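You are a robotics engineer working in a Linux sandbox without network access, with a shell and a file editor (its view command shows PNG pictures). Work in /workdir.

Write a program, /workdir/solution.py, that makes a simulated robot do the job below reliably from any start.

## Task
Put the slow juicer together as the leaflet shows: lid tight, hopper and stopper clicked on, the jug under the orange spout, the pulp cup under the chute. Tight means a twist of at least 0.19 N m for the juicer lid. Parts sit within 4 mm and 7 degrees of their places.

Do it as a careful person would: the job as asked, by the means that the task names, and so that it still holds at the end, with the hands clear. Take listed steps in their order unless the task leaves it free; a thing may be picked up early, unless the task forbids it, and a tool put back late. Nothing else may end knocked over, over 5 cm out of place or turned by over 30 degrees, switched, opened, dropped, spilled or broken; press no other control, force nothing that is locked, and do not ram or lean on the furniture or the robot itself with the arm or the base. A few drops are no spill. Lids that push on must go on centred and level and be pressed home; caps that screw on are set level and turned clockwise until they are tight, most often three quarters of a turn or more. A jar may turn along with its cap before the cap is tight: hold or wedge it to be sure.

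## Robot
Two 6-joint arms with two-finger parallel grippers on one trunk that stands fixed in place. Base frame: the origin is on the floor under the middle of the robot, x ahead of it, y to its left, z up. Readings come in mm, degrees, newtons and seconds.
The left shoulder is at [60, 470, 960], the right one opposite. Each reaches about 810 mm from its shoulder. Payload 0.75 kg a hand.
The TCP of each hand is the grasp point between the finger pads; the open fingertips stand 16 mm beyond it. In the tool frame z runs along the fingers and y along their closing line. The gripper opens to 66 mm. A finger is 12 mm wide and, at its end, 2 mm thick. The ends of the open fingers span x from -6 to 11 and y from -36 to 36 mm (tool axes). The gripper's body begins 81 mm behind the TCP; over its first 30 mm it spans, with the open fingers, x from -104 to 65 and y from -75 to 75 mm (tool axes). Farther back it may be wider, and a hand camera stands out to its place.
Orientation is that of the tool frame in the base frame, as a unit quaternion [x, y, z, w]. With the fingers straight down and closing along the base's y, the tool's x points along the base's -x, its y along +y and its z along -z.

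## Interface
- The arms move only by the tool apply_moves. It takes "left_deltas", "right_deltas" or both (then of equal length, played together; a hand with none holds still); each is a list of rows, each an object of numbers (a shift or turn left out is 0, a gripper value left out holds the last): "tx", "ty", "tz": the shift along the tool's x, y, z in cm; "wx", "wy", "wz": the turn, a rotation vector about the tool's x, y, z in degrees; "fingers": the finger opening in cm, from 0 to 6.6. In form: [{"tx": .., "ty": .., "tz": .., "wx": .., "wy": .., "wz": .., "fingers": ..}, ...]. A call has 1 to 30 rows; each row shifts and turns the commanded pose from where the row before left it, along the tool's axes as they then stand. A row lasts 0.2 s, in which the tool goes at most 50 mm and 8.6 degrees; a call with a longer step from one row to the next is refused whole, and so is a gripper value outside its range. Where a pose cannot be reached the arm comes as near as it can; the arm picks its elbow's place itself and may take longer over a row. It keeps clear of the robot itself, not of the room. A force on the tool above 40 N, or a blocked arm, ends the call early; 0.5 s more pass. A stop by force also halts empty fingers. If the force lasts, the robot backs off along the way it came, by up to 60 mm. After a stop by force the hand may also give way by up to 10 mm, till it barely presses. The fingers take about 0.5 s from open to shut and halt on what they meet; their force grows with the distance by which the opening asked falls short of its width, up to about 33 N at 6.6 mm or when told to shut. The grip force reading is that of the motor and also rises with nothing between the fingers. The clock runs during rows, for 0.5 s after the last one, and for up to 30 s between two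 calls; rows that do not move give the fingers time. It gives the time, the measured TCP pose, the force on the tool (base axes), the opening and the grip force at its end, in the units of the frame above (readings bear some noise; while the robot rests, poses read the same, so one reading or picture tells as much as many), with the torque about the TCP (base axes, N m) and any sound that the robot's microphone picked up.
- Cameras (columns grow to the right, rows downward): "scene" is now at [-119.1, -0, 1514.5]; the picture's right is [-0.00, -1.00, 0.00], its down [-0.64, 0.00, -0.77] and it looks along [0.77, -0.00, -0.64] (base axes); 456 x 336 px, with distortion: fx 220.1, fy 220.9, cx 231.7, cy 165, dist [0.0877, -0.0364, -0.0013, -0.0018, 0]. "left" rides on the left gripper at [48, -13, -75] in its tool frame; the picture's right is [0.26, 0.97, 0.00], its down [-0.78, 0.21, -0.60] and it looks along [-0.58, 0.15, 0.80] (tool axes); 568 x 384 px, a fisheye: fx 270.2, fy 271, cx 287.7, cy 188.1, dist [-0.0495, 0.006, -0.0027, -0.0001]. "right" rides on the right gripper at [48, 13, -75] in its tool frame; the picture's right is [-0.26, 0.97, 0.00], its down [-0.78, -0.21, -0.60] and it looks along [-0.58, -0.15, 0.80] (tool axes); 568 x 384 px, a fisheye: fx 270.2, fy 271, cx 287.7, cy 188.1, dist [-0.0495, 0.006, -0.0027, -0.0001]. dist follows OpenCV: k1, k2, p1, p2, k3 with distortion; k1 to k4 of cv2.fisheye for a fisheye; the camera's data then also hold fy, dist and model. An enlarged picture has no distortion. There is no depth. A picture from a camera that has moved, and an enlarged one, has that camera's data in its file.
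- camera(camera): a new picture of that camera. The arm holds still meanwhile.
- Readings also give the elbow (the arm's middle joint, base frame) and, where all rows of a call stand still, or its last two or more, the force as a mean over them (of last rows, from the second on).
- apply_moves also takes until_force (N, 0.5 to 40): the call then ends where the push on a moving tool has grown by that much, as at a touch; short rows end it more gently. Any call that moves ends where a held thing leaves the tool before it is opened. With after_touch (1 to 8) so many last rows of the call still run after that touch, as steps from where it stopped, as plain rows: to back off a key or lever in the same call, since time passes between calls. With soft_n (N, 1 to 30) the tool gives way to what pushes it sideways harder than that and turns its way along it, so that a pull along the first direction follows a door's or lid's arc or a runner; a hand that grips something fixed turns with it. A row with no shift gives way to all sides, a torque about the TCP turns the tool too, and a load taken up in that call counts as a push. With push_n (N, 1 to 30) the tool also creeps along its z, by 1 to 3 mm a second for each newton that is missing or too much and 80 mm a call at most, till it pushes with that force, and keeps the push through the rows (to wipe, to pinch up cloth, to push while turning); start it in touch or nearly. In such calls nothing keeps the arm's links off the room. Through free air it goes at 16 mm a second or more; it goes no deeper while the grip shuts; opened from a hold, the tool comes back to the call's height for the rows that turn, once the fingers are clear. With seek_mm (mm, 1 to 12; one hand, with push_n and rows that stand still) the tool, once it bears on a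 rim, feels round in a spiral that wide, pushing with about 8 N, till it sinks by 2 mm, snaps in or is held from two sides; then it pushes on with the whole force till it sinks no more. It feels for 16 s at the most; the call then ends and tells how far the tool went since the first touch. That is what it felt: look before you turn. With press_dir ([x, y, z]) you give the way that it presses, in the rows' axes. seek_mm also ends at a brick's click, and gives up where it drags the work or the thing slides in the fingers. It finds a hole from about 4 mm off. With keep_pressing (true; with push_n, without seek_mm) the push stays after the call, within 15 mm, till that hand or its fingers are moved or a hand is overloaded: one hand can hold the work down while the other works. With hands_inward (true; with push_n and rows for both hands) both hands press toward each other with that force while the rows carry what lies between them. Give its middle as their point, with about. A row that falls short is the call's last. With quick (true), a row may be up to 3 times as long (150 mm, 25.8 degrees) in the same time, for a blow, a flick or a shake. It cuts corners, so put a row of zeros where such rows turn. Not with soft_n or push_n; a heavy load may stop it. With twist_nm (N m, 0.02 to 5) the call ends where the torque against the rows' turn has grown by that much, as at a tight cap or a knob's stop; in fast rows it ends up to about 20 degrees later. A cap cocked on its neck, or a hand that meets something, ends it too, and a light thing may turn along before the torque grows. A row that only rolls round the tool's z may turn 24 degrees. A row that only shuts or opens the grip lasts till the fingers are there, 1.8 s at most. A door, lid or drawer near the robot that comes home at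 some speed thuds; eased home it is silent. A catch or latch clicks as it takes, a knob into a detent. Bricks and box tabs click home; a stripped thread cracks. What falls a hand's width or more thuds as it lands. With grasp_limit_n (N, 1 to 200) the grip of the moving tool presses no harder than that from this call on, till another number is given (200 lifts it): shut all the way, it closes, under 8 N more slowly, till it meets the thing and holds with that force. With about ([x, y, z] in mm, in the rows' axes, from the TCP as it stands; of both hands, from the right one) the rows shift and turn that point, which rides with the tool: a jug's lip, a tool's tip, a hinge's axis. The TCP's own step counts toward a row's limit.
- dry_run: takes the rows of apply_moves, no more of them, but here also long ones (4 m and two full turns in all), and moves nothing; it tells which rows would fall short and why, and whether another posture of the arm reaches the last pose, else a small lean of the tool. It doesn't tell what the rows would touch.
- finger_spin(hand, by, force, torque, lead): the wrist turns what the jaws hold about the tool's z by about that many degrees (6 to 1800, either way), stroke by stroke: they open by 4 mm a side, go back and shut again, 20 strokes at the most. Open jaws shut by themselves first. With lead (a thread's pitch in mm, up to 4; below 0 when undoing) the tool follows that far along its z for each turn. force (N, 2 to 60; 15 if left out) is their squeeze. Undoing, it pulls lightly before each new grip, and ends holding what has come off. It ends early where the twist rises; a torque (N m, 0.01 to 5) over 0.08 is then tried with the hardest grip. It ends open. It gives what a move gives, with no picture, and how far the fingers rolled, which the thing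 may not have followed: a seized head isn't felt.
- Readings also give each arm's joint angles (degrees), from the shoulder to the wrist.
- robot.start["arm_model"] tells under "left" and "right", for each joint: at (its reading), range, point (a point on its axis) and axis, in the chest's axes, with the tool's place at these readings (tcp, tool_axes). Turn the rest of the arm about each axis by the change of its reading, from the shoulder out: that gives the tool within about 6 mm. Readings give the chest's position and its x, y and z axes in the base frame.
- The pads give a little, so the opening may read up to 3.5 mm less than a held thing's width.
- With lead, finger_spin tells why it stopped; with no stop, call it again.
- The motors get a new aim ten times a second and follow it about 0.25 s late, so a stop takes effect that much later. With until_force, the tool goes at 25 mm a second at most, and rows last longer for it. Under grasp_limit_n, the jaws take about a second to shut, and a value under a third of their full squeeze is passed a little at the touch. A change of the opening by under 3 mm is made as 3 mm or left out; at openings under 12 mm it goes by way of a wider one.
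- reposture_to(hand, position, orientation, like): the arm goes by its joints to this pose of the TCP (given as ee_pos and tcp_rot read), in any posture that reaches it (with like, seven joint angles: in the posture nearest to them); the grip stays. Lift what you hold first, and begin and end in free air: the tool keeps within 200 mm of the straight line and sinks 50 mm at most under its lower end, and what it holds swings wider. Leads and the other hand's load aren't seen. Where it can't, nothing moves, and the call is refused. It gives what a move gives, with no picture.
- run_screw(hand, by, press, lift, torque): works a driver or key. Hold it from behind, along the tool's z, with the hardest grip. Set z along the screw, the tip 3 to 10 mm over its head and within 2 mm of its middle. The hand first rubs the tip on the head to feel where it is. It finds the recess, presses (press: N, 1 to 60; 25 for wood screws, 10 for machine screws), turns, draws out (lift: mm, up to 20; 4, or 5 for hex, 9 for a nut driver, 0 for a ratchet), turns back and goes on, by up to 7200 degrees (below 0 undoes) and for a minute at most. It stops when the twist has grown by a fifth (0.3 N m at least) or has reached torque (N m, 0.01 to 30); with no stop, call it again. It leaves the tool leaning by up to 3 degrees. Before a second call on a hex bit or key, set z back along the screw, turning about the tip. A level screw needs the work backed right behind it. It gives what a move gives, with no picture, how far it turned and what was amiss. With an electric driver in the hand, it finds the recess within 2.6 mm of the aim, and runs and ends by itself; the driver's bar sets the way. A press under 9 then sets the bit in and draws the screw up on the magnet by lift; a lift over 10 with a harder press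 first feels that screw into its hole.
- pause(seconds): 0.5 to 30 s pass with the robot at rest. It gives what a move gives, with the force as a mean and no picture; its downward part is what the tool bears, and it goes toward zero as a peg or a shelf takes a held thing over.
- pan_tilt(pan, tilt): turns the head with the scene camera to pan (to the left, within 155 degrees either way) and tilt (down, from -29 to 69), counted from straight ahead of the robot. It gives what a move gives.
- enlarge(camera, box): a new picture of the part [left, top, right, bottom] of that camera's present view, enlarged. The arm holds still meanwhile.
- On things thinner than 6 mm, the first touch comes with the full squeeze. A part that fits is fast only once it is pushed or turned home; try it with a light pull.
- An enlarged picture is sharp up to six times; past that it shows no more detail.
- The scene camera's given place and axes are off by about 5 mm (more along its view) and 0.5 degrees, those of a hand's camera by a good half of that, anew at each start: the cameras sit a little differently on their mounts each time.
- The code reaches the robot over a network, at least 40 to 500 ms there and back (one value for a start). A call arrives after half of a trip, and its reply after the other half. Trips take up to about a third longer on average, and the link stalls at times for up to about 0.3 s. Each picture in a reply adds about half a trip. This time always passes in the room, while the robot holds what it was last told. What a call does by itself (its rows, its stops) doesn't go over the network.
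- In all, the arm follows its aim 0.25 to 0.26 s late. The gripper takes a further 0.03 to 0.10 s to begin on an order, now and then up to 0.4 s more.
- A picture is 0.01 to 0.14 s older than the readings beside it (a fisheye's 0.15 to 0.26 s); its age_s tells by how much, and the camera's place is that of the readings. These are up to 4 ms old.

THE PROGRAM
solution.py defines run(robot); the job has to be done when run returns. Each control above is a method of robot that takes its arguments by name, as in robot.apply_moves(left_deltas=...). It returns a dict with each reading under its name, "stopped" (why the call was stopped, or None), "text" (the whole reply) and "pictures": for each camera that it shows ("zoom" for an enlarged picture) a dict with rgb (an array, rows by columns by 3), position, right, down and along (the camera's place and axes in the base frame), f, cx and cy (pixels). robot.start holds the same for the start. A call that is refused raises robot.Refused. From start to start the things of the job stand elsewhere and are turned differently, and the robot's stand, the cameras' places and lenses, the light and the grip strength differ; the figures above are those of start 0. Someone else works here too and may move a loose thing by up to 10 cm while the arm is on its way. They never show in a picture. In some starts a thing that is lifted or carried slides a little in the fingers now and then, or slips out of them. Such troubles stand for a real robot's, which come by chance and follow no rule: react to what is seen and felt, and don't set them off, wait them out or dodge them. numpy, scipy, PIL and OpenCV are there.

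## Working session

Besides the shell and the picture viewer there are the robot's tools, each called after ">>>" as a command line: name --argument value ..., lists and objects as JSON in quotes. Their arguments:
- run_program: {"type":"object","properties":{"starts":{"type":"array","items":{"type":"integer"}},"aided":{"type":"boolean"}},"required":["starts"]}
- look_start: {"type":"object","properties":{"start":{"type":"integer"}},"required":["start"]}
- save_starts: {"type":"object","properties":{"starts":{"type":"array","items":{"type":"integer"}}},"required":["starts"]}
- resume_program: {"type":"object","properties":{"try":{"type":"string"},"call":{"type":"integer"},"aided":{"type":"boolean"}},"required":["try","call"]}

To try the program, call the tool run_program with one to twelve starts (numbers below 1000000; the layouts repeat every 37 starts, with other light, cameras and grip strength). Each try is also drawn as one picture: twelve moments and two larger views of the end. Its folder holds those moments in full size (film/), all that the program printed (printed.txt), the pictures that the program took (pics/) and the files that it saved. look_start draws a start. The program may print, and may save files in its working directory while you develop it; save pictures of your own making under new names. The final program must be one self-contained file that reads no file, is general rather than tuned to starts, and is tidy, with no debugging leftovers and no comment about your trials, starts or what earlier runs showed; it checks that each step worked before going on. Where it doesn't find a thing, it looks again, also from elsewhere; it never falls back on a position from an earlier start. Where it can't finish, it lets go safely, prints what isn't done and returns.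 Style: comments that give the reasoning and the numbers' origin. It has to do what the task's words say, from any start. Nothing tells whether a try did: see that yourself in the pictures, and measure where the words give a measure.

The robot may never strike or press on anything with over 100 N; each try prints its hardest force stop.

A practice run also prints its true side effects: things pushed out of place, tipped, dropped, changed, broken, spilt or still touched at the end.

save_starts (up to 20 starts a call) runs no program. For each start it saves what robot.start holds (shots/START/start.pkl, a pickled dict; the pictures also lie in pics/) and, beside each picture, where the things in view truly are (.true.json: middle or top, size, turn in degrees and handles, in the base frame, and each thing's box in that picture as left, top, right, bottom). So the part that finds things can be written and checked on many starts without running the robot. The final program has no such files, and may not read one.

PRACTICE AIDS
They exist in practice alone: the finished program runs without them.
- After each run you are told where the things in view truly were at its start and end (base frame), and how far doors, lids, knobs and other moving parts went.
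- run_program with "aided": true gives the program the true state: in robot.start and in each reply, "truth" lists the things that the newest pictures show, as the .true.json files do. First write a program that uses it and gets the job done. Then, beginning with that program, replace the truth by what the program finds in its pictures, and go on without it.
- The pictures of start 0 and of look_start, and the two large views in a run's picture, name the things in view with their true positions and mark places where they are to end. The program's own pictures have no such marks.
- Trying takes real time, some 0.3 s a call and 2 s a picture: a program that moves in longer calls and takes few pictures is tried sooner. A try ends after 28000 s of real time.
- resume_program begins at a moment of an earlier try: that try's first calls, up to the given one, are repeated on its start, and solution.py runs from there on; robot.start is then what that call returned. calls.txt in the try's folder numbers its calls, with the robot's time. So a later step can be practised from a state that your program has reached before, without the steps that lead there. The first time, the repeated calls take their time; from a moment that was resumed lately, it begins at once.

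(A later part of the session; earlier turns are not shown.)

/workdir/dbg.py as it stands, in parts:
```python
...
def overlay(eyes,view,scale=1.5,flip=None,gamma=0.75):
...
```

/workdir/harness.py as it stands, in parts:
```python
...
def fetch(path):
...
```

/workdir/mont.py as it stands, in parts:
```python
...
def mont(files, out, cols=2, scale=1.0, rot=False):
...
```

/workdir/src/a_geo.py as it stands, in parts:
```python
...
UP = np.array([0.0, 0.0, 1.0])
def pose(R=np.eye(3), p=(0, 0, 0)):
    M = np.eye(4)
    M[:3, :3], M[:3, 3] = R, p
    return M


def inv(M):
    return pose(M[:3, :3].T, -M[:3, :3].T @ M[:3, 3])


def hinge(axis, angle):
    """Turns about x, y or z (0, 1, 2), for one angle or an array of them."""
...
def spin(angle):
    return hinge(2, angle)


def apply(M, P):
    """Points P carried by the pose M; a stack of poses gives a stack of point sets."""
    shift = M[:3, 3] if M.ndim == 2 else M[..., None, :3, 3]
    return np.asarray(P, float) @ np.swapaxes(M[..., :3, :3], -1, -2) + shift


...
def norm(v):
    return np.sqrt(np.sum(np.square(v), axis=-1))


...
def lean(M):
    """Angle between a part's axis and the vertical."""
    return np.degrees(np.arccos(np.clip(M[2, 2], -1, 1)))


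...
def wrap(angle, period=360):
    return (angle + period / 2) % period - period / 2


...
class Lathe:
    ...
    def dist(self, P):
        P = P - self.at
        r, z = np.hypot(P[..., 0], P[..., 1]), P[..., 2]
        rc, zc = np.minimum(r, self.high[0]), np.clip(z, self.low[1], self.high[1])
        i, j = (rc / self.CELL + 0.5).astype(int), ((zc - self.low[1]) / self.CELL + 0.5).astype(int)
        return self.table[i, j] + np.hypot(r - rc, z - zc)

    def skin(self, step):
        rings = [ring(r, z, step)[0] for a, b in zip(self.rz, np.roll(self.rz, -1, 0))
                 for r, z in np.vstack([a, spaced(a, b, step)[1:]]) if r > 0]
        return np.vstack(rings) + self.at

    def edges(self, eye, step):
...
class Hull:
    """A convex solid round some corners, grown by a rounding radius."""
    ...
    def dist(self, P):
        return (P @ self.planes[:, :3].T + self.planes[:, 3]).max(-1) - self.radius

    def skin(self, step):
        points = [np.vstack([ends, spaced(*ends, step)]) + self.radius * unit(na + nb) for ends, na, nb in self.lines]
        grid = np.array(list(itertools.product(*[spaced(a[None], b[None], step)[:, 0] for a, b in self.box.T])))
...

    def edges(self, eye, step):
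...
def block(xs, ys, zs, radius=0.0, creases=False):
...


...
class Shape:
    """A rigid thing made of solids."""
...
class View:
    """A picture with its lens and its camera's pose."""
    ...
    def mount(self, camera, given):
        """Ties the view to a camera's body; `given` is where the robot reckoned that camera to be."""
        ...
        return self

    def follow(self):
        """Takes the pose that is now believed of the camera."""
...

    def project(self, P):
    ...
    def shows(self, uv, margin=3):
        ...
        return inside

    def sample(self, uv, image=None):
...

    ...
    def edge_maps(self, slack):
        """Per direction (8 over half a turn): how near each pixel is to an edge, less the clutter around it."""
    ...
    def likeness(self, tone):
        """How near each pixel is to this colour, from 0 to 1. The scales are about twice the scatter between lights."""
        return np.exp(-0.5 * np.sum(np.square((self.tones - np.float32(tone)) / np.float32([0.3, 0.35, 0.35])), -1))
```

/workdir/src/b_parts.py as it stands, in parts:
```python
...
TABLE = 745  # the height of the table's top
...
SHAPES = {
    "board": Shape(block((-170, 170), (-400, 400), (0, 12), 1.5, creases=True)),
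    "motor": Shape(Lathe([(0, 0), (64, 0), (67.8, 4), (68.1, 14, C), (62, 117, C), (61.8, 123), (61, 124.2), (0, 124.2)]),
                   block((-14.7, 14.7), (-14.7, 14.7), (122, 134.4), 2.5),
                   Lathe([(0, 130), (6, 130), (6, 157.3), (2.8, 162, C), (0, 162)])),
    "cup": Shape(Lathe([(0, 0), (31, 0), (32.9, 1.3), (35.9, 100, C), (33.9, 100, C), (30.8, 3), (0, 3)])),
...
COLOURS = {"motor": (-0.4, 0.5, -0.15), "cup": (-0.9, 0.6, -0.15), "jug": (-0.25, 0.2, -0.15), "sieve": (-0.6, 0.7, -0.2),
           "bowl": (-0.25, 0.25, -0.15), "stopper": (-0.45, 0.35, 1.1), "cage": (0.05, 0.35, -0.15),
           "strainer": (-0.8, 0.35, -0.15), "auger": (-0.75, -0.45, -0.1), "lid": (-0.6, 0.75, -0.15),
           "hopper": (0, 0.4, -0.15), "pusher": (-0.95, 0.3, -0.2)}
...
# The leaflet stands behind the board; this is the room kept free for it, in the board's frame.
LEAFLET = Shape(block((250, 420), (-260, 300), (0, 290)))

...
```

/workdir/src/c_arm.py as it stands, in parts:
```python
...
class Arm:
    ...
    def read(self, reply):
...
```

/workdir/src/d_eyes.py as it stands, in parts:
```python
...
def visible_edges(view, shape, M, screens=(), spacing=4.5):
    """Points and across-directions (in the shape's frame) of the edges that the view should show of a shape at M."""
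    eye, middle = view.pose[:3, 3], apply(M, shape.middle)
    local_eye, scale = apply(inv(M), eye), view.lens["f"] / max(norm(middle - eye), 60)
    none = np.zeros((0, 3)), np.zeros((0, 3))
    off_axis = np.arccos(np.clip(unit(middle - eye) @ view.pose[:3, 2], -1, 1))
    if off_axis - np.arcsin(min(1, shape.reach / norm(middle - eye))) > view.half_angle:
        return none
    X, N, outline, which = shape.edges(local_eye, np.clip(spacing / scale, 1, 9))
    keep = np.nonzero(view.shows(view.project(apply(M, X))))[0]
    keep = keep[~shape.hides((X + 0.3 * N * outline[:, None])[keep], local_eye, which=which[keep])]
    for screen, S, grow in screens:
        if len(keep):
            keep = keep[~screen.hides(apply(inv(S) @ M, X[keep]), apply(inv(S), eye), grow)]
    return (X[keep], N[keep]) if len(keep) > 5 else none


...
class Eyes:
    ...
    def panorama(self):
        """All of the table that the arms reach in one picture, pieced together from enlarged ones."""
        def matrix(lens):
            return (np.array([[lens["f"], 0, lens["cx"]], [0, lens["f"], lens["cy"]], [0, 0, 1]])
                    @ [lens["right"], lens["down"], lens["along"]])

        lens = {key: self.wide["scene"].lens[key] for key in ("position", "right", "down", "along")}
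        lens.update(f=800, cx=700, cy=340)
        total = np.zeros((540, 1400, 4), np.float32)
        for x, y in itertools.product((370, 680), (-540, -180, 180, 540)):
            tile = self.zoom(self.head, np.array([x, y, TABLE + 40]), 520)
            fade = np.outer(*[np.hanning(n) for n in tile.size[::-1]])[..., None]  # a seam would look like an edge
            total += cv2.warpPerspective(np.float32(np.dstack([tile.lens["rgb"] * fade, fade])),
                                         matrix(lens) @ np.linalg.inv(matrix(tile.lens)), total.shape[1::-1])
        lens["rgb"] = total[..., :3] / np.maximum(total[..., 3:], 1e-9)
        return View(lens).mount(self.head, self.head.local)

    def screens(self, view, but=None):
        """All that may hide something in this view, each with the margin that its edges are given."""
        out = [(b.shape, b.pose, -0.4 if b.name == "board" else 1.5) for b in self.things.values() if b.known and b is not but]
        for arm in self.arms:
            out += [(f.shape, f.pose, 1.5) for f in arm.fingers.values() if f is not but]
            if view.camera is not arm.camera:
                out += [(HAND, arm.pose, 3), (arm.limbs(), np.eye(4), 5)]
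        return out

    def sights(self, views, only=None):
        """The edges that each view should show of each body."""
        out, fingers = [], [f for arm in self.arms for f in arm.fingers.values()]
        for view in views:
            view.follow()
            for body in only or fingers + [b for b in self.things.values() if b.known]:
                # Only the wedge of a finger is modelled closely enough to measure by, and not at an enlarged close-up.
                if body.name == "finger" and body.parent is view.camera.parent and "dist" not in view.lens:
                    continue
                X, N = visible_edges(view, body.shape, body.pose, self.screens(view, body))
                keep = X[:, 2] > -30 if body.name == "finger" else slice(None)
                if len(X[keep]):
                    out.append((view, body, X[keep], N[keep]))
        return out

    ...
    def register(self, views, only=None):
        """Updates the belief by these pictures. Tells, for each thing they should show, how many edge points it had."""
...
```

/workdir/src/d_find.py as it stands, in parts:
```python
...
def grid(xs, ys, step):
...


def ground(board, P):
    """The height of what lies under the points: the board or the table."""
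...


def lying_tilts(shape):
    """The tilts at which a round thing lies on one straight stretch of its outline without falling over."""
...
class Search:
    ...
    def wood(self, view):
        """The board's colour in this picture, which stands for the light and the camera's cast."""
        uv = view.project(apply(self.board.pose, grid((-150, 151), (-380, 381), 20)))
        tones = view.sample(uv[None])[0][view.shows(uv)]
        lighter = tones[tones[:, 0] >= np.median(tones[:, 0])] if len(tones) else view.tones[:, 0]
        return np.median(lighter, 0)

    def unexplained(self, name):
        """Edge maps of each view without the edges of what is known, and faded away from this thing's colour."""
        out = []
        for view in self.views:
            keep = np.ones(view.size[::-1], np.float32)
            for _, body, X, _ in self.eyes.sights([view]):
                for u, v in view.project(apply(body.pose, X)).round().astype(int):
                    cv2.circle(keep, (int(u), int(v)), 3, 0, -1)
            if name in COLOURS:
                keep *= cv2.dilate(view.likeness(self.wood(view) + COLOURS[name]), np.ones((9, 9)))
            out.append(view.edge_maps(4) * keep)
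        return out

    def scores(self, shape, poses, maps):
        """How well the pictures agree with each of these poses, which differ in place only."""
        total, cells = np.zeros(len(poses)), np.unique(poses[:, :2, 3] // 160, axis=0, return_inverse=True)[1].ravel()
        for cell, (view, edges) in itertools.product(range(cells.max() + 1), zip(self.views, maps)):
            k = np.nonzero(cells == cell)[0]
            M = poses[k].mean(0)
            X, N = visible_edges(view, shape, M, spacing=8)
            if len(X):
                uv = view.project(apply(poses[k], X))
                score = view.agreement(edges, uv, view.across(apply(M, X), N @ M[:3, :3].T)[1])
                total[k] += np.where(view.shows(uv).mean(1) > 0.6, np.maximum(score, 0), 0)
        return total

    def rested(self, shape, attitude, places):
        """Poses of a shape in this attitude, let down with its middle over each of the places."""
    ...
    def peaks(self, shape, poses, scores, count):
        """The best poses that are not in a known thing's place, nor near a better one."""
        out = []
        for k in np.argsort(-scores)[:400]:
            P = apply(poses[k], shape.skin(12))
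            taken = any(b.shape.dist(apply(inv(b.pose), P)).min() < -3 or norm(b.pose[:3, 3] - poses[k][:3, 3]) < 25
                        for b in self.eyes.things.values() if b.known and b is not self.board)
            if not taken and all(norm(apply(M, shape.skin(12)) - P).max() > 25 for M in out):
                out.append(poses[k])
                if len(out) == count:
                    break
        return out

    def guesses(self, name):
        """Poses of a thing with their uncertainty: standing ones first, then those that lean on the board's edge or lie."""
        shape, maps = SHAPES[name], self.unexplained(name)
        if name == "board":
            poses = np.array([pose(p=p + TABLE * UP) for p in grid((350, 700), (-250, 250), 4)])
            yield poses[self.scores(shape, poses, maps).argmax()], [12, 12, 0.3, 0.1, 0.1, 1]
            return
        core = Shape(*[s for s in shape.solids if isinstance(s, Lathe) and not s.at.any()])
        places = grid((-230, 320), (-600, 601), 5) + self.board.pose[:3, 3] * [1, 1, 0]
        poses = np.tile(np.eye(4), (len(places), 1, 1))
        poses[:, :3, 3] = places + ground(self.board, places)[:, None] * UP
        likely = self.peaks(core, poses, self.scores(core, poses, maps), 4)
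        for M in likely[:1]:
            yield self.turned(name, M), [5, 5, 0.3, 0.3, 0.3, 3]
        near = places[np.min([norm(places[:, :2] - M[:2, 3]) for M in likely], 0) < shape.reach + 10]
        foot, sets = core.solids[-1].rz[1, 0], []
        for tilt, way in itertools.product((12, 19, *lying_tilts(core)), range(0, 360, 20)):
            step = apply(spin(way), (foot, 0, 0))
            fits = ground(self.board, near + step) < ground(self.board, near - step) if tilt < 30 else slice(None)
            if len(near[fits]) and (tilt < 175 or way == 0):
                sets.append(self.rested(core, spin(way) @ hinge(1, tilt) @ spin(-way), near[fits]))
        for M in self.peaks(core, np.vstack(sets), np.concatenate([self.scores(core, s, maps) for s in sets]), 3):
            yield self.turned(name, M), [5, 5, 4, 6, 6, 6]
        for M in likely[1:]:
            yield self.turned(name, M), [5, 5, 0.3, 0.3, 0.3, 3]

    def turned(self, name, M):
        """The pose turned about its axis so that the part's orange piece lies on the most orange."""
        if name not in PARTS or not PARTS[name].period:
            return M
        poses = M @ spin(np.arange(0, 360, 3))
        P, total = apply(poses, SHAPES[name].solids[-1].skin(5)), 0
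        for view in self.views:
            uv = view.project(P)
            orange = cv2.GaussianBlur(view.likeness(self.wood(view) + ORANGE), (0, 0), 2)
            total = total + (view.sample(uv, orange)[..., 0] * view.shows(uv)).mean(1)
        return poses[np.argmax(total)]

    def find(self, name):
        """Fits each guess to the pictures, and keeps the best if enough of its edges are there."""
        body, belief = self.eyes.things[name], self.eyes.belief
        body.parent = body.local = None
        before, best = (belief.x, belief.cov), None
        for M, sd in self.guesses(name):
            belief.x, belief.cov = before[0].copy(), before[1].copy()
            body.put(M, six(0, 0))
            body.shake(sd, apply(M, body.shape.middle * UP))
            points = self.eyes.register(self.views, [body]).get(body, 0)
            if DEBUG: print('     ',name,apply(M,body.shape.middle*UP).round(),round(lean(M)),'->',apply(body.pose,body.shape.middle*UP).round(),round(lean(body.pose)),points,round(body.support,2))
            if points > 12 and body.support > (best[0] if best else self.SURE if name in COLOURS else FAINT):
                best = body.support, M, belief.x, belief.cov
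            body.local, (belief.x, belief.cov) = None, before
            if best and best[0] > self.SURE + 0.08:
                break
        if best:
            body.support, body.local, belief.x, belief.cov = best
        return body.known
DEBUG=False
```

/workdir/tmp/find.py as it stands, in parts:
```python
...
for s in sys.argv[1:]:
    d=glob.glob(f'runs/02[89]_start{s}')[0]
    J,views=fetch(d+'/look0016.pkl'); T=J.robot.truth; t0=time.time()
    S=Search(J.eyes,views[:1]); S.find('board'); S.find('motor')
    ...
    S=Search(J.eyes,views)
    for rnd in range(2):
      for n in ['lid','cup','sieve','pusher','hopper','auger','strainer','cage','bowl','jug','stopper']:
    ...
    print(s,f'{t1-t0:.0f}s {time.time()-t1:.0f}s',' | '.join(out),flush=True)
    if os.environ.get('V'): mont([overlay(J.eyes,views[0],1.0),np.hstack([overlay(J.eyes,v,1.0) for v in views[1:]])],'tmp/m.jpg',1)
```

```bash
cd /workdir; python3 - <<'E'
s=open('src/d_find.py').read()
old=s[s.index('        shape, maps = SHAPES[name], self.unexplained(name)'):s.index('        core = Shape(')]
s=s.replace(old,'''        if name == "board":
            yield self.board_guess(), [8, 8, 0.3, 0.1, 0.1, 1]
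            return
        shape, maps = SHAPES[name], self.unexplained(name)
''')
s=s.replace('''    def guesses(self, name):''','''    def board_guess(self):
        """The board is lighter and yellower than the table all round its edge."""
        view, places = self.views[0], grid((300, 750), (-300, 300), 5) + (TABLE + 12) * UP
        X, N = self.board.shape.edges(2000 * UP, 25)[:2]
        inner, outer = (view.sample(view.project(places[:, None] + X * [1, 1, 0] + mm * N * [1, 1, 0])) for mm in (-5, 12))
        return pose(p=places[np.clip((inner - outer) @ [1, 0, 2], -0.3, 0.3).mean(1).argmax()] - 12 * UP)

    def guesses(self, name):''')
s=s.replace('''            if name in COLOURS:
                keep *= cv2''','''            keep *= cv2''')
open('src/d_find.py','w').write(s)
E
D=1 V=1 OMP_NUM_THREADS=1 python3 tmp/find.py 7
```

```text
      board [505.  70. 751.] 0 -> [506.  71. 751.] 0 558 0.64
      motor [426.  71. 838.] 0 -> [424.  71. 838.] 0 251 0.94
      lid [ 609. -144.  794.] 0 -> [ 608. -144.  794.] 0 327 0.83
      cup [475. 305. 807.] 0 -> [475. 306. 807.] 0 281 0.77
      sieve [ 345. -104.  772.] 0 -> [ 346. -104.  772.] 0 304 0.77
      pusher [775. -79. 795.] 0 -> [775. -77. 796.] 0 152 0.38
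      pusher [785. -74. 772.] 107 -> [788. -72. 774.] 110 113 0.42
      pusher [ 770. -129.  772.] 107 -> [ 767. -131.  775.] 117 96 0.47
      pusher [785. -79. 771.] 82 -> [784. -76. 771.] 80 173 0.4
      pusher [825. -89. 795.] 0 -> [831. -90. 796.] 0 162 0.44
      pusher [ 730. -169.  795.] 0 -> [ 727. -166.  796.] 0 156 0.29
      pusher [ 685. -169.  795.] 0 -> [ 682. -166.  796.] 0 123 0.29
      hopper [ 610. -309.  782.] 0 -> [ 611. -309.  782.] 0 388 0.66
      auger [364. 301. 794.] 0 -> [366. 301. 794.] 0 148 0.66
      strainer [ 709. -144.  779.] 0 -> [ 708. -144.  779.] 0 191 0.4
      strainer [779. -74. 789.] 74 -> [782. -73. 790.] 68 173 0.35
      strainer [784. -74. 788.] 74 -> [784. -76. 794.] 68 175 0.35
      strainer [ 669. -194.  799.] 19 -> [ 671. -195.  799.] 20 244 0.35
      strainer [724. -99. 779.] 0 -> [717. -99. 779.] 0 175 0.4
      strainer [809. -74. 779.] 0 -> [807. -80. 779.] 0 209 0.3
      strainer [ 744. -134.  779.] 0 -> [ 744. -134.  779.] 0 206 0.24
      cage [609. 266. 788.] 0 -> [608. 266. 788.] 0 788 0.71
      bowl [609.  75. 796.] 0 -> [608.  76. 796.] 0 800 0.62
      jug [ 430. -295.  803.] 0 -> [ 430. -293.  803.] 0 462 0.63
      stopper [485. 470. 771.] 0 -> [485. 468. 771.] 0 54 0.76
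      pusher [780. -80. 796.] 0 -> [777. -78. 795.] 0 147 0.37
      pusher [785. -75. 772.] 107 -> [787. -72. 771.] 112 112 0.42
      pusher [ 770. -130.  772.] 107 -> [ 767. -131.  775.] 117 96 0.46
      pusher [785. -80. 771.] 82 -> [784. -76. 772.] 82 171 0.43
      pusher [825. -90. 796.] 0 -> [832. -91. 796.] 0 162 0.46
      pusher [ 730. -170.  796.] 0 -> [ 727. -166.  796.] 0 156 0.28
      pusher [ 740. -115.  796.] 0 -> [ 737. -110.  796.] 0 148 0.33
      strainer [ 710. -145.  779.] 0 -> [ 709. -145.  779.] 0 188 0.39
      strainer [785. -75. 789.] 74 -> [784. -74. 790.] 68 171 0.33
      strainer [790. -75. 788.] 74 -> [788. -77. 793.] 65 171 0.32
      strainer [ 675. -185.  798.] 19 -> [ 675. -185.  798.] 19 206 0.25
      strainer [ 725. -100.  779.] 0 -> [718. -99. 779.] 0 174 0.4
      strainer [ 745. -135.  779.] 0 -> [ 744. -135.  779.] 0 209 0.27
      strainer [810. -75. 779.] 0 -> [808. -82. 779.] 0 207 0.29
7 2s 35s board [0. 0. 0.] lean 0/0 dyaw 0 sup 0.51 | motor [3.2 0.9 0.2] lean 0/0 dyaw 0 sup 0.79 | strainer MISSING | pusher MISSING
```

```bash
cd /workdir; python3 - <<'E'
s=open('src/d_find.py').read()
old=s[s.index('    def unexplained(self, name):'):s.index('    def scores(self')]
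s=s.replace(old,'''    def unexplained(self, view, name):
        """How near each pixel is to this thing's colour; 0 where something known is."""
        like = view.likeness(self.wood(view) + COLOURS[name])
        for shape, M, _ in self.eyes.screens(view, self.board) + [(LEAFLET, self.board.pose, 0)]:
            for solid in shape.solids:
                P = apply(M, solid.skin(25))
                uv = view.project(P[(P - view.pose[:3, 3]) @ view.pose[:3, 2] > 0])
                if len(uv):
                    outline = cv2.convexHull(np.int32(np.clip(uv, -2000, 4000).round()))
                    cv2.fillConvexPoly(like, outline, 0)
                    cv2.polylines(like, [outline], True, 0, 5)
        return like

''')
old=s[s.index('        shape, maps = SHAPES[name], self.unexplained(name)'):s.index('    def turned(')]
s=s.replace(old,'''        shape = Shape(*[s for s in SHAPES[name].solids if isinstance(s, Lathe) and not s.at.any()])
        places, maps = grid((-230, 280), (-600, 601), 5) + self.board.pose[:3, 3] * [1, 1, 0], []
        fill, P = 0, places + (TABLE + 12 + 0.8 * shape.middle[2]) * UP
        for view in self.views:
            view.follow()
            like, uv = self.unexplained(view, name), view.project(P)
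            maps.append(view.edge_maps(4) * cv2.dilate(like, np.ones((9, 9))))
            fill = fill + view.sample(uv[None], cv2.GaussianBlur(like, (0, 0), 0.2 * shape.reach))[0, :, 0] * view.shows(uv)
        poses = np.tile(np.eye(4), (len(places), 1, 1))
        poses[:, :3, 3] = places + ground(self.board, places)[:, None] * UP
        standing = self.peaks(shape, poses, self.scores(shape, poses, maps), 2)
        for M in standing[:1]:
            yield self.turned(name, M), [5, 5, 0.3, 0.3, 0.3, 3]
        near, foot, sets = places[np.argsort(-fill)[:900]], shape.solids[-1].rz[1, 0], []
        for tilt, way in itertools.product((12, 19, *lying_tilts(shape)), range(0, 360, 20)):
            step = apply(spin(way), (foot, 0, 0))
            fits = ground(self.board, near + step) < ground(self.board, near - step) if tilt < 30 else slice(None)
            if len(near[fits]) and (tilt < 175 or way == 0):
                sets.append(self.rested(shape, spin(way) @ hinge(1, tilt) @ spin(-way), near[fits]))
        for M in self.peaks(shape, np.vstack(sets), np.concatenate([self.scores(shape, s, maps) for s in sets]), 3):
            yield self.turned(name, M), [5, 5, 4, 6, 6, 6]
        for M in standing[1:]:
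            yield self.turned(name, M), [5, 5, 0.3, 0.3, 0.3, 3]

''')
open('src/d_find.py','w').write(s)
s=open('src/b_parts.py').read()
s=s.replace("LEAFLET = Shape(block((250, 420), (-260, 300), (0, 290)))","LEAFLET = Shape(Hull([(x, y, z) for x, z in ((195, 0), (420, 0), (270, 290), (330, 290)) for y in (-240, 260)]))")
open('src/b_parts.py','w').write(s)
E
D=1 V=1 OMP_NUM_THREADS=1 python3 tmp/find.py 7
```

```text
      board [505.  70. 751.] 0 -> [506.  71. 751.] 0 558 0.64
      motor [426.  71. 838.] 0 -> [424.  71. 838.] 0 251 0.94
      lid [ 609. -144.  794.] 0 -> [ 608. -144.  794.] 0 327 0.83
      cup [475. 305. 807.] 0 -> [475. 306. 807.] 0 281 0.77
      sieve [ 345. -104.  772.] 0 -> [ 346. -104.  772.] 0 304 0.77
      pusher [ 750. -464.  795.] 0 -> [ 751. -464.  796.] 0 232 0.31
      pusher [690. 456. 773.] 107 -> [688. 464. 778.] 111 141 0.27
      pusher [660. 466. 784.] 107 -> [649. 457. 778.] 97 151 0.32
      pusher [ 750. -494.  772.] 107 -> [ 743. -500.  768.] 107 162 0.39
      pusher [ 700. -429.  795.] 0 -> [ 697. -427.  795.] 0 235 0.3
      hopper [ 610. -309.  782.] 0 -> [ 611. -309.  782.] 0 388 0.66
      auger [364. 301. 794.] 0 -> [366. 301. 794.] 0 148 0.67
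      strainer [ 764. -469.  779.] 0 -> [ 762. -472.  779.] 0 239 0.29
      strainer [614. 486. 789.] 19 -> [620. 490. 785.] 16 245 0.72
      cage [608. 265. 788.] 0 -> [606. 266. 788.] 0 788 0.72
      bowl [ 729. -480.  784.] 0 -> [ 729. -480.  784.] 0 744 0.25
      bowl [ 699. -495.  805.] 89 -> [ 699. -495.  805.] 89 736 0.22
      bowl [ 784. -465.  805.] 89 -> [ 784. -465.  805.] 89 689 0.21
      bowl [ 759. -475.  805.] 89 -> [ 759. -475.  805.] 89 758 0.23
      bowl [ 749. -465.  784.] 0 -> [ 749. -465.  784.] 0 710 0.24
      jug [ 429. -295.  803.] 0 -> [ 430. -293.  803.] 0 462 0.62
      stopper [483. 465. 771.] 0 -> [483. 467. 771.] 0 53 0.78
      pusher [ 748. -466.  796.] 0 -> [ 749. -466.  796.] 0 232 0.32
      pusher [ 748. -496.  772.] 107 -> [ 748. -497.  774.] 113 153 0.37
      pusher [ 743. -491.  772.] 107 -> [ 746. -492.  776.] 119 118 0.44
      pusher [ 748. -491.  772.] 107 -> [ 744. -497.  773.] 106 125 0.42
      pusher [ 698. -431.  796.] 0 -> [ 698. -431.  796.] 0 227 0.27
      bowl [ 728. -481.  784.] 0 -> [ 728. -481.  784.] 0 743 0.26
      bowl [ 778. -466.  805.] 89 -> [ 778. -466.  805.] 89 701 0.21
      bowl [ 758. -471.  805.] 89 -> [ 758. -471.  805.] 89 747 0.2
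      bowl [ 698. -496.  805.] 89 -> [ 698. -496.  805.] 89 739 0.22
      bowl [ 748. -466.  784.] 0 -> [ 748. -466.  784.] 0 711 0.25
7 2s 33s board [0. 0. 0.] lean 0/0 dyaw 0 sup 0.51 | motor [ 2.1 -0.1  0.2] lean 0/0 dyaw 0 sup 0.79 | bowl MISSING | strainer [ 1.2  2.4 -1.2] lean 16/16 dyaw 0 sup 0.72 | pusher MISSING
```

```bash
cd /workdir; cat > tmp/find2.py <<'E'
import sys; sys.path.insert(0,'/workdir')
from exp import *
import src.d_find as DF, glob
s=sys.argv[1]
d=glob.glob(f'runs/02[89]_start{s}')[0]
J,views=fetch(d+'/look0016.pkl'); T=J.robot.truth; t0=time.time()
S=Search(J.eyes,views[:1]); S.find('board'); S.find('motor')
J.eyes.register(views[1:]); t1=time.time()
S=Search(J.eyes,views)
for n in ['lid','cup','sieve','hopper','auger','strainer','cage']: S.find(n)
rows=[]
for n in sys.argv[2:]:
    L=[np.uint8(255*S.unexplained(v,n)) for v in views]
    rows+= [cv2.resize(np.hstack([L[0][:384],L[1],L[2]]),None,fx=.6,fy=.6,interpolation=cv2.INTER_AREA)]
rows=[cv2.cvtColor(r,cv2.COLOR_GRAY2BGR) for r in rows]
rows+=[cv2.resize(np.hstack([overlay(J.eyes,v,1.0,flip=False)[:384] for v in views]),None,fx=.6,fy=.6,interpolation=cv2.INTER_AREA)]
cv2.imwrite('tmp/m.jpg',np.vstack(rows))
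E
OMP_NUM_THREADS=1 python3 tmp/find2.py 7 pusher bowl jug
```

```text
(no output)
```

View /workdir/tmp/m.jpg

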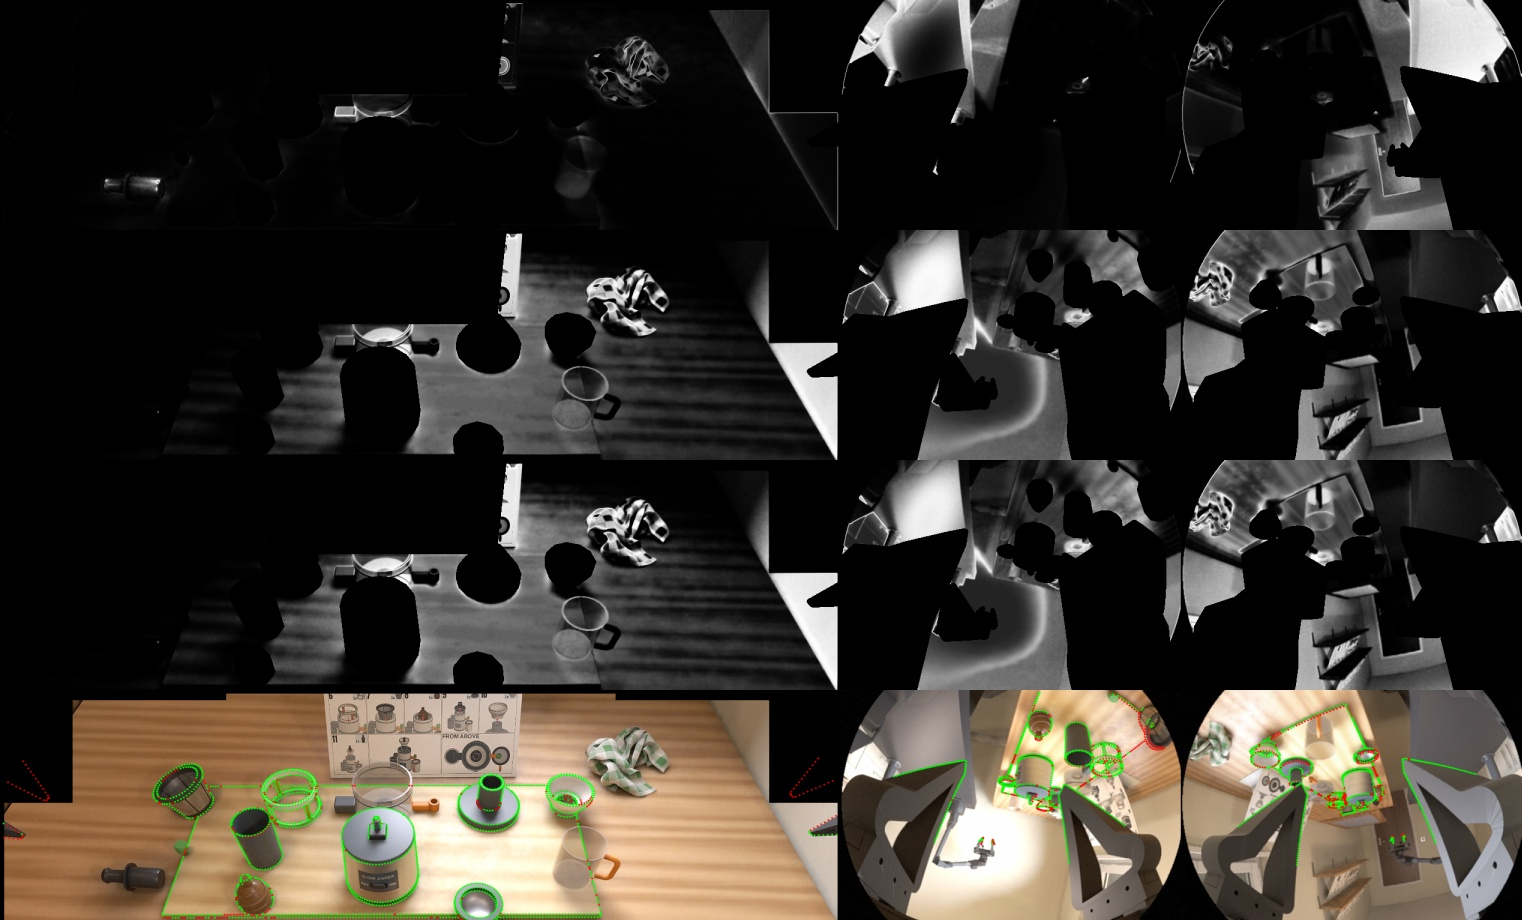

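```bash
cd /workdir; python3 - <<'E'
s=open('src/d_find.py').read()
s=s.replace('''        lighter = tones[tones[:, 0] >= np.median(tones[:, 0])] if len(tones) else view.tones[:, 0]
        return np.median(lighter, 0)
''','''        return np.median(tones if len(tones) > 20 else view.tones.reshape(-1, 3), 0)
''')
s=s.replace("self.eyes.screens(view, self.board) + [(LEAFLET, self.board.pose, 0)]:","self.eyes.screens(view, self.board):")
s=s.replace("maps.append(view.edge_maps(4) * cv2.dilate(like, np.ones((9, 9))))","maps.append(view.edge_maps(4) * cv2.dilate(np.minimum(2 * like, 1), np.ones((7, 7))))")
s=s.replace('''        fill, P = 0,''','''        places = places[LEAFLET.dist(apply(inv(self.board.pose), places + (TABLE + 10) * UP)) > 10]
        fill, P = 0,''')
s=s.replace('''                        for b in self.eyes.things.values() if b.known and b is not self.board)
            if not taken and all(norm(apply(M, shape.skin(12)) - P).max() > 25 for M in out):''','''                        for b in self.eyes.things.values() if b.known and b is not self.board)
            apart = np.sort([norm(apply(M, shape.skin(12)) - P).max() for M in out] + [1e3, 1e3])
            if not taken and apart[0] > 25 and apart[1] > 130:''')
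s=s.replace("for k in np.argsort(-scores)[:400]:","for k in np.argsort(-scores)[:1000]:")
s=s.replace("self.scores(shape, poses, maps), 2)","self.scores(shape, poses, maps), 3)").replace("for s in sets]), 3)","for s in sets]), 4)")
s=s.replace('''                out.append(poses[k])
''','''                out.append(poses[k])
                if DEBUG: print('        score',scores[k].round(2),poses[k][:3,3].round())
''')
open('src/d_find.py','w').write(s)
s=open('src/a_geo.py').read()
s=s.replace("np.float32([0.3, 0.35, 0.35])","np.float32([0.4, 0.35, 0.3])")
open('src/a_geo.py','w').write(s)
s=open('tmp/find.py').read()
s=s.replace('''    J.eyes.register(views[1:]); t1=time.time()
    S=Search(J.eyes,views)
''','''    t1=time.time()
''')
s=s.replace("for rnd in range(2):","for rnd in range(int(os.environ.get('R',1))):")
open('tmp/find.py','w').write(s)
E
D=1 V=1 OMP_NUM_THREADS=1 python3 tmp/find.py 7
```

```text
      board [505.  70. 751.] 0 -> [506.  71. 751.] 0 558 0.64
        score 0.38 [421.  71. 757.]
        score 0.31 [686.  86. 745.]
        score 0.26 [ 616. -144.  757.]
      motor [421.  71. 838.] 0 -> [421.  71. 838.] 0 251 0.93
        score 0.49 [ 601. -144.  757.]
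        score 0.16 [671.  81. 757.]
        score 0.16 [ 691. -119.  745.]
      lid [ 601. -144.  794.] 0 -> [ 602. -144.  794.] 0 200 0.93
        score 0.59 [471. 306. 757.]
        score 0.35 [296. -94. 745.]
        score 0.19 [ 651. -119.  757.]
      cup [471. 306. 807.] 0 -> [471. 306. 807.] 0 134 0.78
        score 0.49 [ 341. -104.  757.]
        score 0.15 [ 751. -199.  745.]
        score 0.15 [ 776. -444.  745.]
      sieve [ 341. -104.  772.] 0 -> [ 341. -103.  772.] 0 145 0.92
        score 0.22 [691.  31. 745.]
        score 0.18 [ 691. -429.  745.]
        score 0.18 [631. 481. 745.]
      pusher [691.  31. 795.] 0 -> [693.  34. 795.] 0 90 0.34
        score 0.37 [627. 511. 787.]
        score 0.37 [419. 492. 764.]
        score 0.36 [619. 505. 787.]
        score 0.33 [ 695. -167.  787.]
      pusher [676. 511. 772.] 107 -> [675. 513. 773.] 104 57 0.42
      pusher [411. 541. 771.] 82 -> [412. 543. 769.] 82 70 0.95
        score 0.54 [ 605. -309.  757.]
        score 0.35 [615. 271. 757.]
        score 0.33 [560. 251. 757.]
      hopper [ 605. -309.  782.] 0 -> [ 606. -309.  782.] 0 187 0.83
        score 0.49 [360. 301. 757.]
        score 0.27 [580. 271. 757.]
        score 0.25 [625. 486. 745.]
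      auger [360. 301. 794.] 0 -> [362. 301. 794.] 0 67 0.7
        score 0.28 [625. 496. 745.]
        score 0.21 [605.  71. 757.]
        score 0.17 [ 690. -144.  745.]
      strainer [625. 496. 779.] 0 -> [622. 498. 779.] 0 118 0.37
        score 0.41 [613. 484. 755.]
        score 0.32 [610. 471. 763.]
        score 0.28 [ 683. -147.  756.]
        score 0.24 [ 678. -111.  764.]
      strainer [615. 491. 788.] 12 -> [616. 490. 786.] 16 128 0.77
        score 0.6 [604. 266. 757.]
        score 0.29 [659. 286. 757.]
        score 0.29 [609.  76. 757.]
      cage [604. 266. 788.] 0 -> [602. 266. 788.] 0 360 0.88
        score 0.48 [605.  76. 757.]
        score 0.21 [ 715. -434.  745.]
        score 0.2 [ 715. -479.  745.]
      bowl [605.  76. 796.] 0 -> [602.  76. 796.] 0 396 0.78
        score 0.51 [ 425. -294.  757.]
        score 0.24 [ 675. -479.  745.]
        score 0.24 [ 695. -404.  745.]
      jug [ 425. -294.  803.] 0 -> [ 425. -292.  803.] 0 203 0.79
        score 0.56 [489. 476. 745.]
        score 0.17 [469. 461. 757.]
        score 0.16 [ 779. -434.  745.]
      stopper [489. 476. 759.] 0 -> [489. 476. 759.] 0 0 0.0
        score 0.61 [504. 488. 753.]
        score 0.6 [474. 462. 769.]
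        score 0.23 [ 769. -180.  757.]
        score 0.19 [ 775. -180.  756.]
      stopper [494. 481. 761.] 59 -> [494. 479. 760.] 62 24 0.74
7 2s 18s motor [-1.4  1.1  0.1] lean 0/0 dyaw 0 sup 0.93 | stopper [ 14.9  12.2 -10.7] lean 62/0 dyaw 0 sup 0.74 | strainer [ 1.6  1.6 -1.1] lean 16/16 dyaw 0 sup 0.77 | pusher [ 2.   1.7 -2.3] lean 82/82 dyaw 0 sup 0.95
```

```bash
cd /workdir; python3 - <<'E'
s=open('src/d_eyes.py').read()
s=s.replace("shape.edges(local_eye, np.clip(spacing / scale, 1, 9))","shape.edges(local_eye, np.clip(spacing / scale, 1, min(9, shape.reach / 8)))")
s=s.replace('''        return View(lens).mount(self.head, self.head.local)
''','''        return View({**lens, "bare": True}).mount(self.head, self.head.local)
''')
s=s.replace('''        """All of the table that the arms reach in one picture, pieced together from enlarged ones."""''','''        """The table in one picture, pieced together from enlarged ones. It is taken bare of the arms."""''')
s=s.replace('''        for arm in self.arms:
            out += [(f.shape, f.pose, 1.5) for f in arm.fingers.values() if f is not but]''','''        for arm in self.arms_in(view):
            out += [(f.shape, f.pose, 1.5) for f in arm.fingers.values() if f is not but]''')
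s=s.replace('''    def screens(self, view, but=None):''','''    def arms_in(self, view):
        return [] if "bare" in view.lens else self.arms

    def screens(self, view, but=None):''')
s=s.replace('''        out, fingers = [], [f for arm in self.arms for f in arm.fingers.values()]
        for view in views:
            view.follow()
''','''        out = []
        for view in views:
            view.follow()
            fingers = [f for arm in self.arms_in(view) for f in arm.fingers.values()]
''')
open('src/d_eyes.py','w').write(s)
s=open('src/d_find.py').read()
s=s.replace("if best and best[0] > self.SURE + 0.08:","if best and best[0] > self.SURE + 0.2:")
open('src/d_find.py','w').write(s)
E
cat > tmp/find.py <<'E'
import sys; sys.path.insert(0,'/workdir')
from exp import *
import src.d_find as DF, glob
DF.DEBUG=os.environ.get('D')=='1'
def report(J,T):
    out=[]
    for n,b in J.things.items():
        if n not in T or n=='board': continue
        if not b.known: out.append(n+' MISSING'); continue
        M=b.pose; t=T[n]; e=apply(M,b.shape.middle*[0,0,1]+{'jug':(-16,0,0),'bowl':(0,-6,0)}.get(n,(0,0,0)))-t['centre']
        if n=='motor': e0=e
        dy=wrap(yaw(M)-t['yaw']-90,PARTS[n].period) if n in PARTS and PARTS[n].period else 0
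        if n=='motor' or norm(e-e0)>4 or abs(lean(M)-t['tilt'])>1.5 or abs(dy)>4 or b.support<0.55: out.append(f"{n} {(e-(n!='motor')*e0).round(1)} lean {lean(M):.0f}/{t['tilt']} dyaw {dy:.0f} sup {b.support:.2f}")
    return ' | '.join(out)
ORDER=['lid','cup','sieve','strainer','pusher','hopper','auger','cage','bowl','jug','stopper']
for s in sys.argv[1:]:
    d=glob.glob(f'runs/02[89]_start{s}')[0]
    J,above=fetch(d+'/look0020.pkl'); T=J.robot.truth; t0=time.time()
    pano=fetch(d+'/look0016.pkl')[1][0]; pano.camera=J.eyes.head; pano.lens['bare']=True
    S=Search(J.eyes,[pano]); S.find('board'); S.find('motor')
    for n in ORDER[:-1]: S.find(n)
    t1=time.time()
    print(s,f'{t1-t0:.0f}s',report(J,T),flush=True)
    J.eyes.register(above); views=[pano]+above
    S=Search(J.eyes,views); redo=[n for n in ORDER if not J.things[n].known or J.things[n].support<0.5]
    for n in redo: S.find(n)
    print('   ',f'{time.time()-t1:.0f}s',redo,report(J,T),flush=True)
    if os.environ.get('V'): mont([overlay(J.eyes,views[0],1.0),np.hstack([overlay(J.eyes,v,1.0) for v in views[1:]])],'tmp/m.jpg',1)
E
(OMP_NUM_THREADS=1 python3 tmp/find.py 0 1 2 3 4 5 6 7 8 > tmp/f1.txt 2>&1 &  OMP_NUM_THREADS=1 python3 tmp/find.py 9 10 11 12 13 15 17 18 19 > tmp/f2.txt 2>&1; wait); cat tmp/f1.txt tmp/f2.txt | cut -c1-330
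```

```text
0 13s motor [ 6.3 11.  -0. ] lean 0/0 dyaw 0 sup 0.93 | jug [ 10.1  -6.7 -12. ] lean 0/0 dyaw -2 sup 0.66 | stopper MISSING | strainer [ 12.8   8.  -12. ] lean 0/0 dyaw 0 sup 0.86 | auger [-12.7  -5.   12.4] lean 0/0 dyaw 0 sup 0.75 | lid [ 10.5  -3.2 -12. ] lean 0/0 dyaw 0 sup 0.75 | hopper [ 10.9  -4.9 -12. ] lean 0/0 dyaw 0 s
    23s ['sieve', 'strainer', 'pusher', 'jug', 'stopper'] motor [ 5.7  9.6 -0.1] lean 0/0 dyaw 0 sup 0.88 | jug [  9.   -5.  -11.8] lean 0/0 dyaw -0 sup 0.59 | strainer [-5.5  2.6  3.1] lean 1/0 dyaw 0 sup 0.76 | auger [-12.2  -3.2  12.5] lean 0/0 dyaw 0 sup 0.68 | lid [ 10.   -1.6 -11.7] lean 0/0 dyaw 0 sup 0.67 | hopper [ 10.8
1 9s motor [-7.8 30.5  0. ] lean 0/0 dyaw 0 sup 0.91 | jug [ 4.4 -0.6 -0. ] lean 0/0 dyaw 1 sup 0.71 | stopper MISSING | cage [-2.3  3.6  0. ] lean 0/0 dyaw 1 sup 0.87 | strainer [-3.5  4.6 -0.1] lean 0/0 dyaw 0 sup 0.88 | auger [-4.7  2.7  0.5] lean 0/0 dyaw 0 sup 0.72
    3s ['stopper'] motor [-8.  28.6  0.2] lean 0/0 dyaw 0 sup 0.80 | jug [ 4.8 -0.8 -0.1] lean 0/0 dyaw 1 sup 0.69 | stopper [-5.7  2.1 -0.2] lean 0/0 dyaw 0 sup 0.87 | cage [-2.1  3.6 -0.1] lean 0/0 dyaw 1 sup 0.72 | strainer [-3.6  4.7 -0.2] lean 0/0 dyaw 0 sup 0.81 | auger [-4.4  3.1  0.3] lean 0/0 dyaw 0 sup 0.80 | hopper [ 
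2 11s motor [ 2.2 -3.9  0.1] lean 0/0 dyaw 0 sup 0.90 | jug [-5.6  1.5  4.8] lean 1/0 dyaw -2 sup 0.72 | stopper MISSING
    9s ['bowl', 'stopper'] motor [ 1.4 -3.   0.3] lean 0/0 dyaw 0 sup 0.84 | cup [ 3.6  2.3 -0.4] lean 0/0 dyaw 0 sup 0.74 | jug [-3.8 -0.   1.9] lean 1/0 dyaw -1 sup 0.62 | stopper [ 2.2  2.2 -0.9] lean 92/90 dyaw 0 sup 0.84
3 10s motor [2.2 1.3 0. ] lean 0/0 dyaw 0 sup 0.91 | stopper MISSING
    3s ['stopper'] motor [1.9 1.4 0.2] lean 0/0 dyaw 0 sup 0.86
4 13s motor [ 6.8 15.8  0.1] lean 0/0 dyaw 0 sup 0.90 | stopper MISSING | strainer [-3.5  4.6 -2. ] lean 11/14 dyaw 0 sup 0.65 | auger [-4.3  2.9  0.4] lean 0/0 dyaw 0 sup 0.77 | pusher [-4.1 -0.1  0.4] lean 0/0 dyaw 0 sup 0.77
    9s ['strainer', 'stopper'] motor [ 6.4 14.7  0.2] lean 0/0 dyaw 0 sup 0.76 | cup [-4.2  0.6 -0.2] lean 18/18 dyaw 0 sup 0.60 | bowl [ 0.3  2.7 -0.2] lean 0/0 dyaw 1 sup 0.51 | strainer [ 0.8  6.8 -4.6] lean 11/14 dyaw 0 sup 0.61 | auger [-4.2  3.4  0.3] lean 0/0 dyaw 0 sup 0.62
5 11s motor [3.1 4.2 0.1] lean 0/0 dyaw 0 sup 0.92 | stopper MISSING | auger [  1.3   4.9 -10.5] lean 117/0 dyaw 0 sup 0.72
    16s ['auger', 'bowl', 'stopper'] motor [2.3 3.8 0.2] lean 0/0 dyaw 0 sup 0.84
6 10s motor [ 5.  -4.6  0.1] lean 0/0 dyaw 0 sup 0.93 | bowl [-1.3 -1.1 -0.1] lean 0/0 dyaw -10 sup 0.71 | stopper MISSING
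    10s ['cup', 'bowl', 'stopper'] motor [ 4.4 -5.5  0.2] lean 0/0 dyaw 0 sup 0.71 | hopper [-1.5 -1.9 -0.3] lean 0/0 dyaw 0 sup 0.51
7 14s motor [-1.1  0.9  0.1] lean 0/0 dyaw 0 sup 0.93 | stopper MISSING | auger [  7.    2.7 -12.1] lean 119/0 dyaw 0 sup 0.83
    4s ['auger', 'stopper'] motor [-1.6  0.3  0.2] lean 0/0 dyaw 0 sup 0.80
8 12s motor [-1.5  5.2  0.1] lean 0/0 dyaw 0 sup 0.94 | stopper MISSING | strainer [ 3.   2.4 -2.4] lean 16/16 dyaw 0 sup 0.78
    3s ['stopper'] motor [-2.2  5.2  0.3] lean 0/0 dyaw 0 sup 0.82 | strainer [ 3.7  2.5 -3. ] lean 16/16 dyaw 0 sup 0.75
9 13s motor [-2.5 -6.7  0. ] lean 0/0 dyaw 0 sup 0.92 | stopper MISSING | strainer [-13.6  -3.3   8.2] lean 15/17 dyaw 0 sup 0.66 | hopper [ 11.4  -6.3 -11.9] lean 0/0 dyaw 0 sup 0.85
    15s ['strainer', 'hopper', 'stopper'] motor [-4.1 -7.3  0.1] lean 0/0 dyaw 0 sup 0.89 | strainer [-2.9  2.  -0. ] lean 15/17 dyaw 0 sup 0.65
10 14s motor [-1.9  4.5  0.1] lean 0/0 dyaw 0 sup 0.90 | stopper MISSING | auger [  5.3   1.4 -13. ] lean 117/0 dyaw 0 sup 0.82
    4s ['auger', 'stopper'] motor [-2.1  4.6  0.2] lean 0/0 dyaw 0 sup 0.87 | bowl [-0.7  0.3 -0.3] lean 0/0 dyaw 0 sup 0.53
11 14s motor [-1.5 11.4  0.1] lean 0/0 dyaw 0 sup 0.91 | stopper MISSING | strainer [-4.4  1.9  0.6] lean 11/14 dyaw 0 sup 0.70 | auger [  4.9   2.7 -11.6] lean 116/0 dyaw 0 sup 0.79
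    12s ['lid', 'strainer', 'auger', 'stopper'] motor [-2.2 10.6  0.3] lean 0/0 dyaw 0 sup 0.71 | bowl [ 0.1  1.3 -0.3] lean 0/0 dyaw 0 sup 0.52 | strainer [-0.6  4.4 -2.5] lean 12/14 dyaw 0 sup 0.61
12 15s motor [ 3.3 -1.4  0. ] lean 0/0 dyaw 0 sup 0.91 | cup [10.   8.9 -9.3] lean 79/15 dyaw 0 sup 0.70 | jug [-1.  -1.  -3.9] lean 1/0 dyaw -2 sup 0.71 | stopper MISSING | strainer [-5.8 -6.9  6.6] lean 13/16 dyaw 0 sup 0.58 | auger [  7.9  -7.2 -14.1] lean 123/0 dyaw 0 sup 0.77 | hopper [  7.2  -6.3 -11.9] lean 0/0 dyaw 0 sup
    16s ['cup', 'strainer', 'hopper', 'auger', 'stopper'] motor [ 2.8 -2.3  0. ] lean 0/0 dyaw 0 sup 0.76 | cup MISSING | jug [-2.6 -0.  -1.6] lean 1/0 dyaw -2 sup 0.52 | bowl [-0.6 -1.3 -0.1] lean 0/0 dyaw -0 sup 0.54 | strainer [-2.9 -3.9  4.3] lean 14/16 dyaw 0 sup 0.60 | hopper [  7.1  -5.2 -11.8] lean 0/0 dyaw 0 sup 0.75
13 14s motor [ 0.3 11.   0. ] lean 0/0 dyaw 0 sup 0.89 | stopper MISSING | strainer [-0.5  4.7 -2.6] lean 12/14 dyaw 0 sup 0.71 | auger [  5.6   6.2 -18. ] lean 116/14 dyaw 0 sup 0.75 | hopper [-6.   6.5  7.4] lean 71/12 dyaw 0 sup 0.71 | pusher [-3.6  2.   0.5] lean 0/0 dyaw 0 sup 0.78
    7s ['hopper', 'stopper'] motor [-0.2 11.   0.1] lean 0/0 dyaw 0 sup 0.88 | stopper [-4.2  2.9 -0.1] lean 0/0 dyaw 0 sup 0.87 | strainer [ 0.1  5.2 -3. ] lean 12/14 dyaw 0 sup 0.55 | auger [  7.4   7.8 -20.5] lean 115/14 dyaw 0 sup 0.50 | pusher [-3.4  2.2  0.3] lean 0/0 dyaw 0 sup 0.68
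15 9s motor [ 1.7 18.5 -0. ] lean 0/0 dyaw 0 sup 0.88 | stopper MISSING | strainer [-3.2  2.8  0. ] lean 0/0 dyaw 0 sup 0.88
    3s ['stopper'] motor [ 1.5 17.3  0.1] lean 0/0 dyaw 0 sup 0.86 | cup [-3.9  1.9 -0.1] lean 0/0 dyaw 0 sup 0.66 | jug [ 3.9 -2.4 -0.1] lean 0/0 dyaw 0 sup 0.54 | strainer [-3.4  3.5 -0.1] lean 0/0 dyaw 0 sup 0.91
17 10s motor [13.   4.6  0.1] lean 0/0 dyaw 0 sup 0.91 | cup [ 0.4  3.4 -3.2] lean 21/21 dyaw 0 sup 0.84 | stopper MISSING | auger [  4.4   4.8 -12.4] lean 118/0 dyaw 0 sup 0.74
    6s ['auger', 'stopper'] motor [12.   4.5  0.2] lean 0/0 dyaw 0 sup 0.87
18 10s motor [10.4 -2.8  0. ] lean 0/0 dyaw 0 sup 0.91 | stopper MISSING | strainer [ 4.3  1.3 -2.2] lean 10/11 dyaw 0 sup 0.76 | auger [  8.3   2.6 -12.8] lean 118/0 dyaw 0 sup 0.85
    7s ['auger', 'stopper'] motor [ 9.7 -2.9  0.1] lean 0/0 dyaw 0 sup 0.91 | strainer [ 3.7  0.7 -1.5] lean 10/11 dyaw 0 sup 0.85
19 14s motor [2.5 1.6 0.1] lean 0/0 dyaw 0 sup 0.94 | stopper MISSING | auger [  5.7   1.1 -12.1] lean 121/0 dyaw 0 sup 0.78 | hopper [-3.7  0.7  1.8] lean 13/13 dyaw 0 sup 0.69
    9s ['auger', 'stopper'] motor [1.6 2.1 0.2] lean 0/0 dyaw 0 sup 0.86 | stopper [13.2  1.2 -3.3] lean 51/63 dyaw 0 sup 0.73
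```

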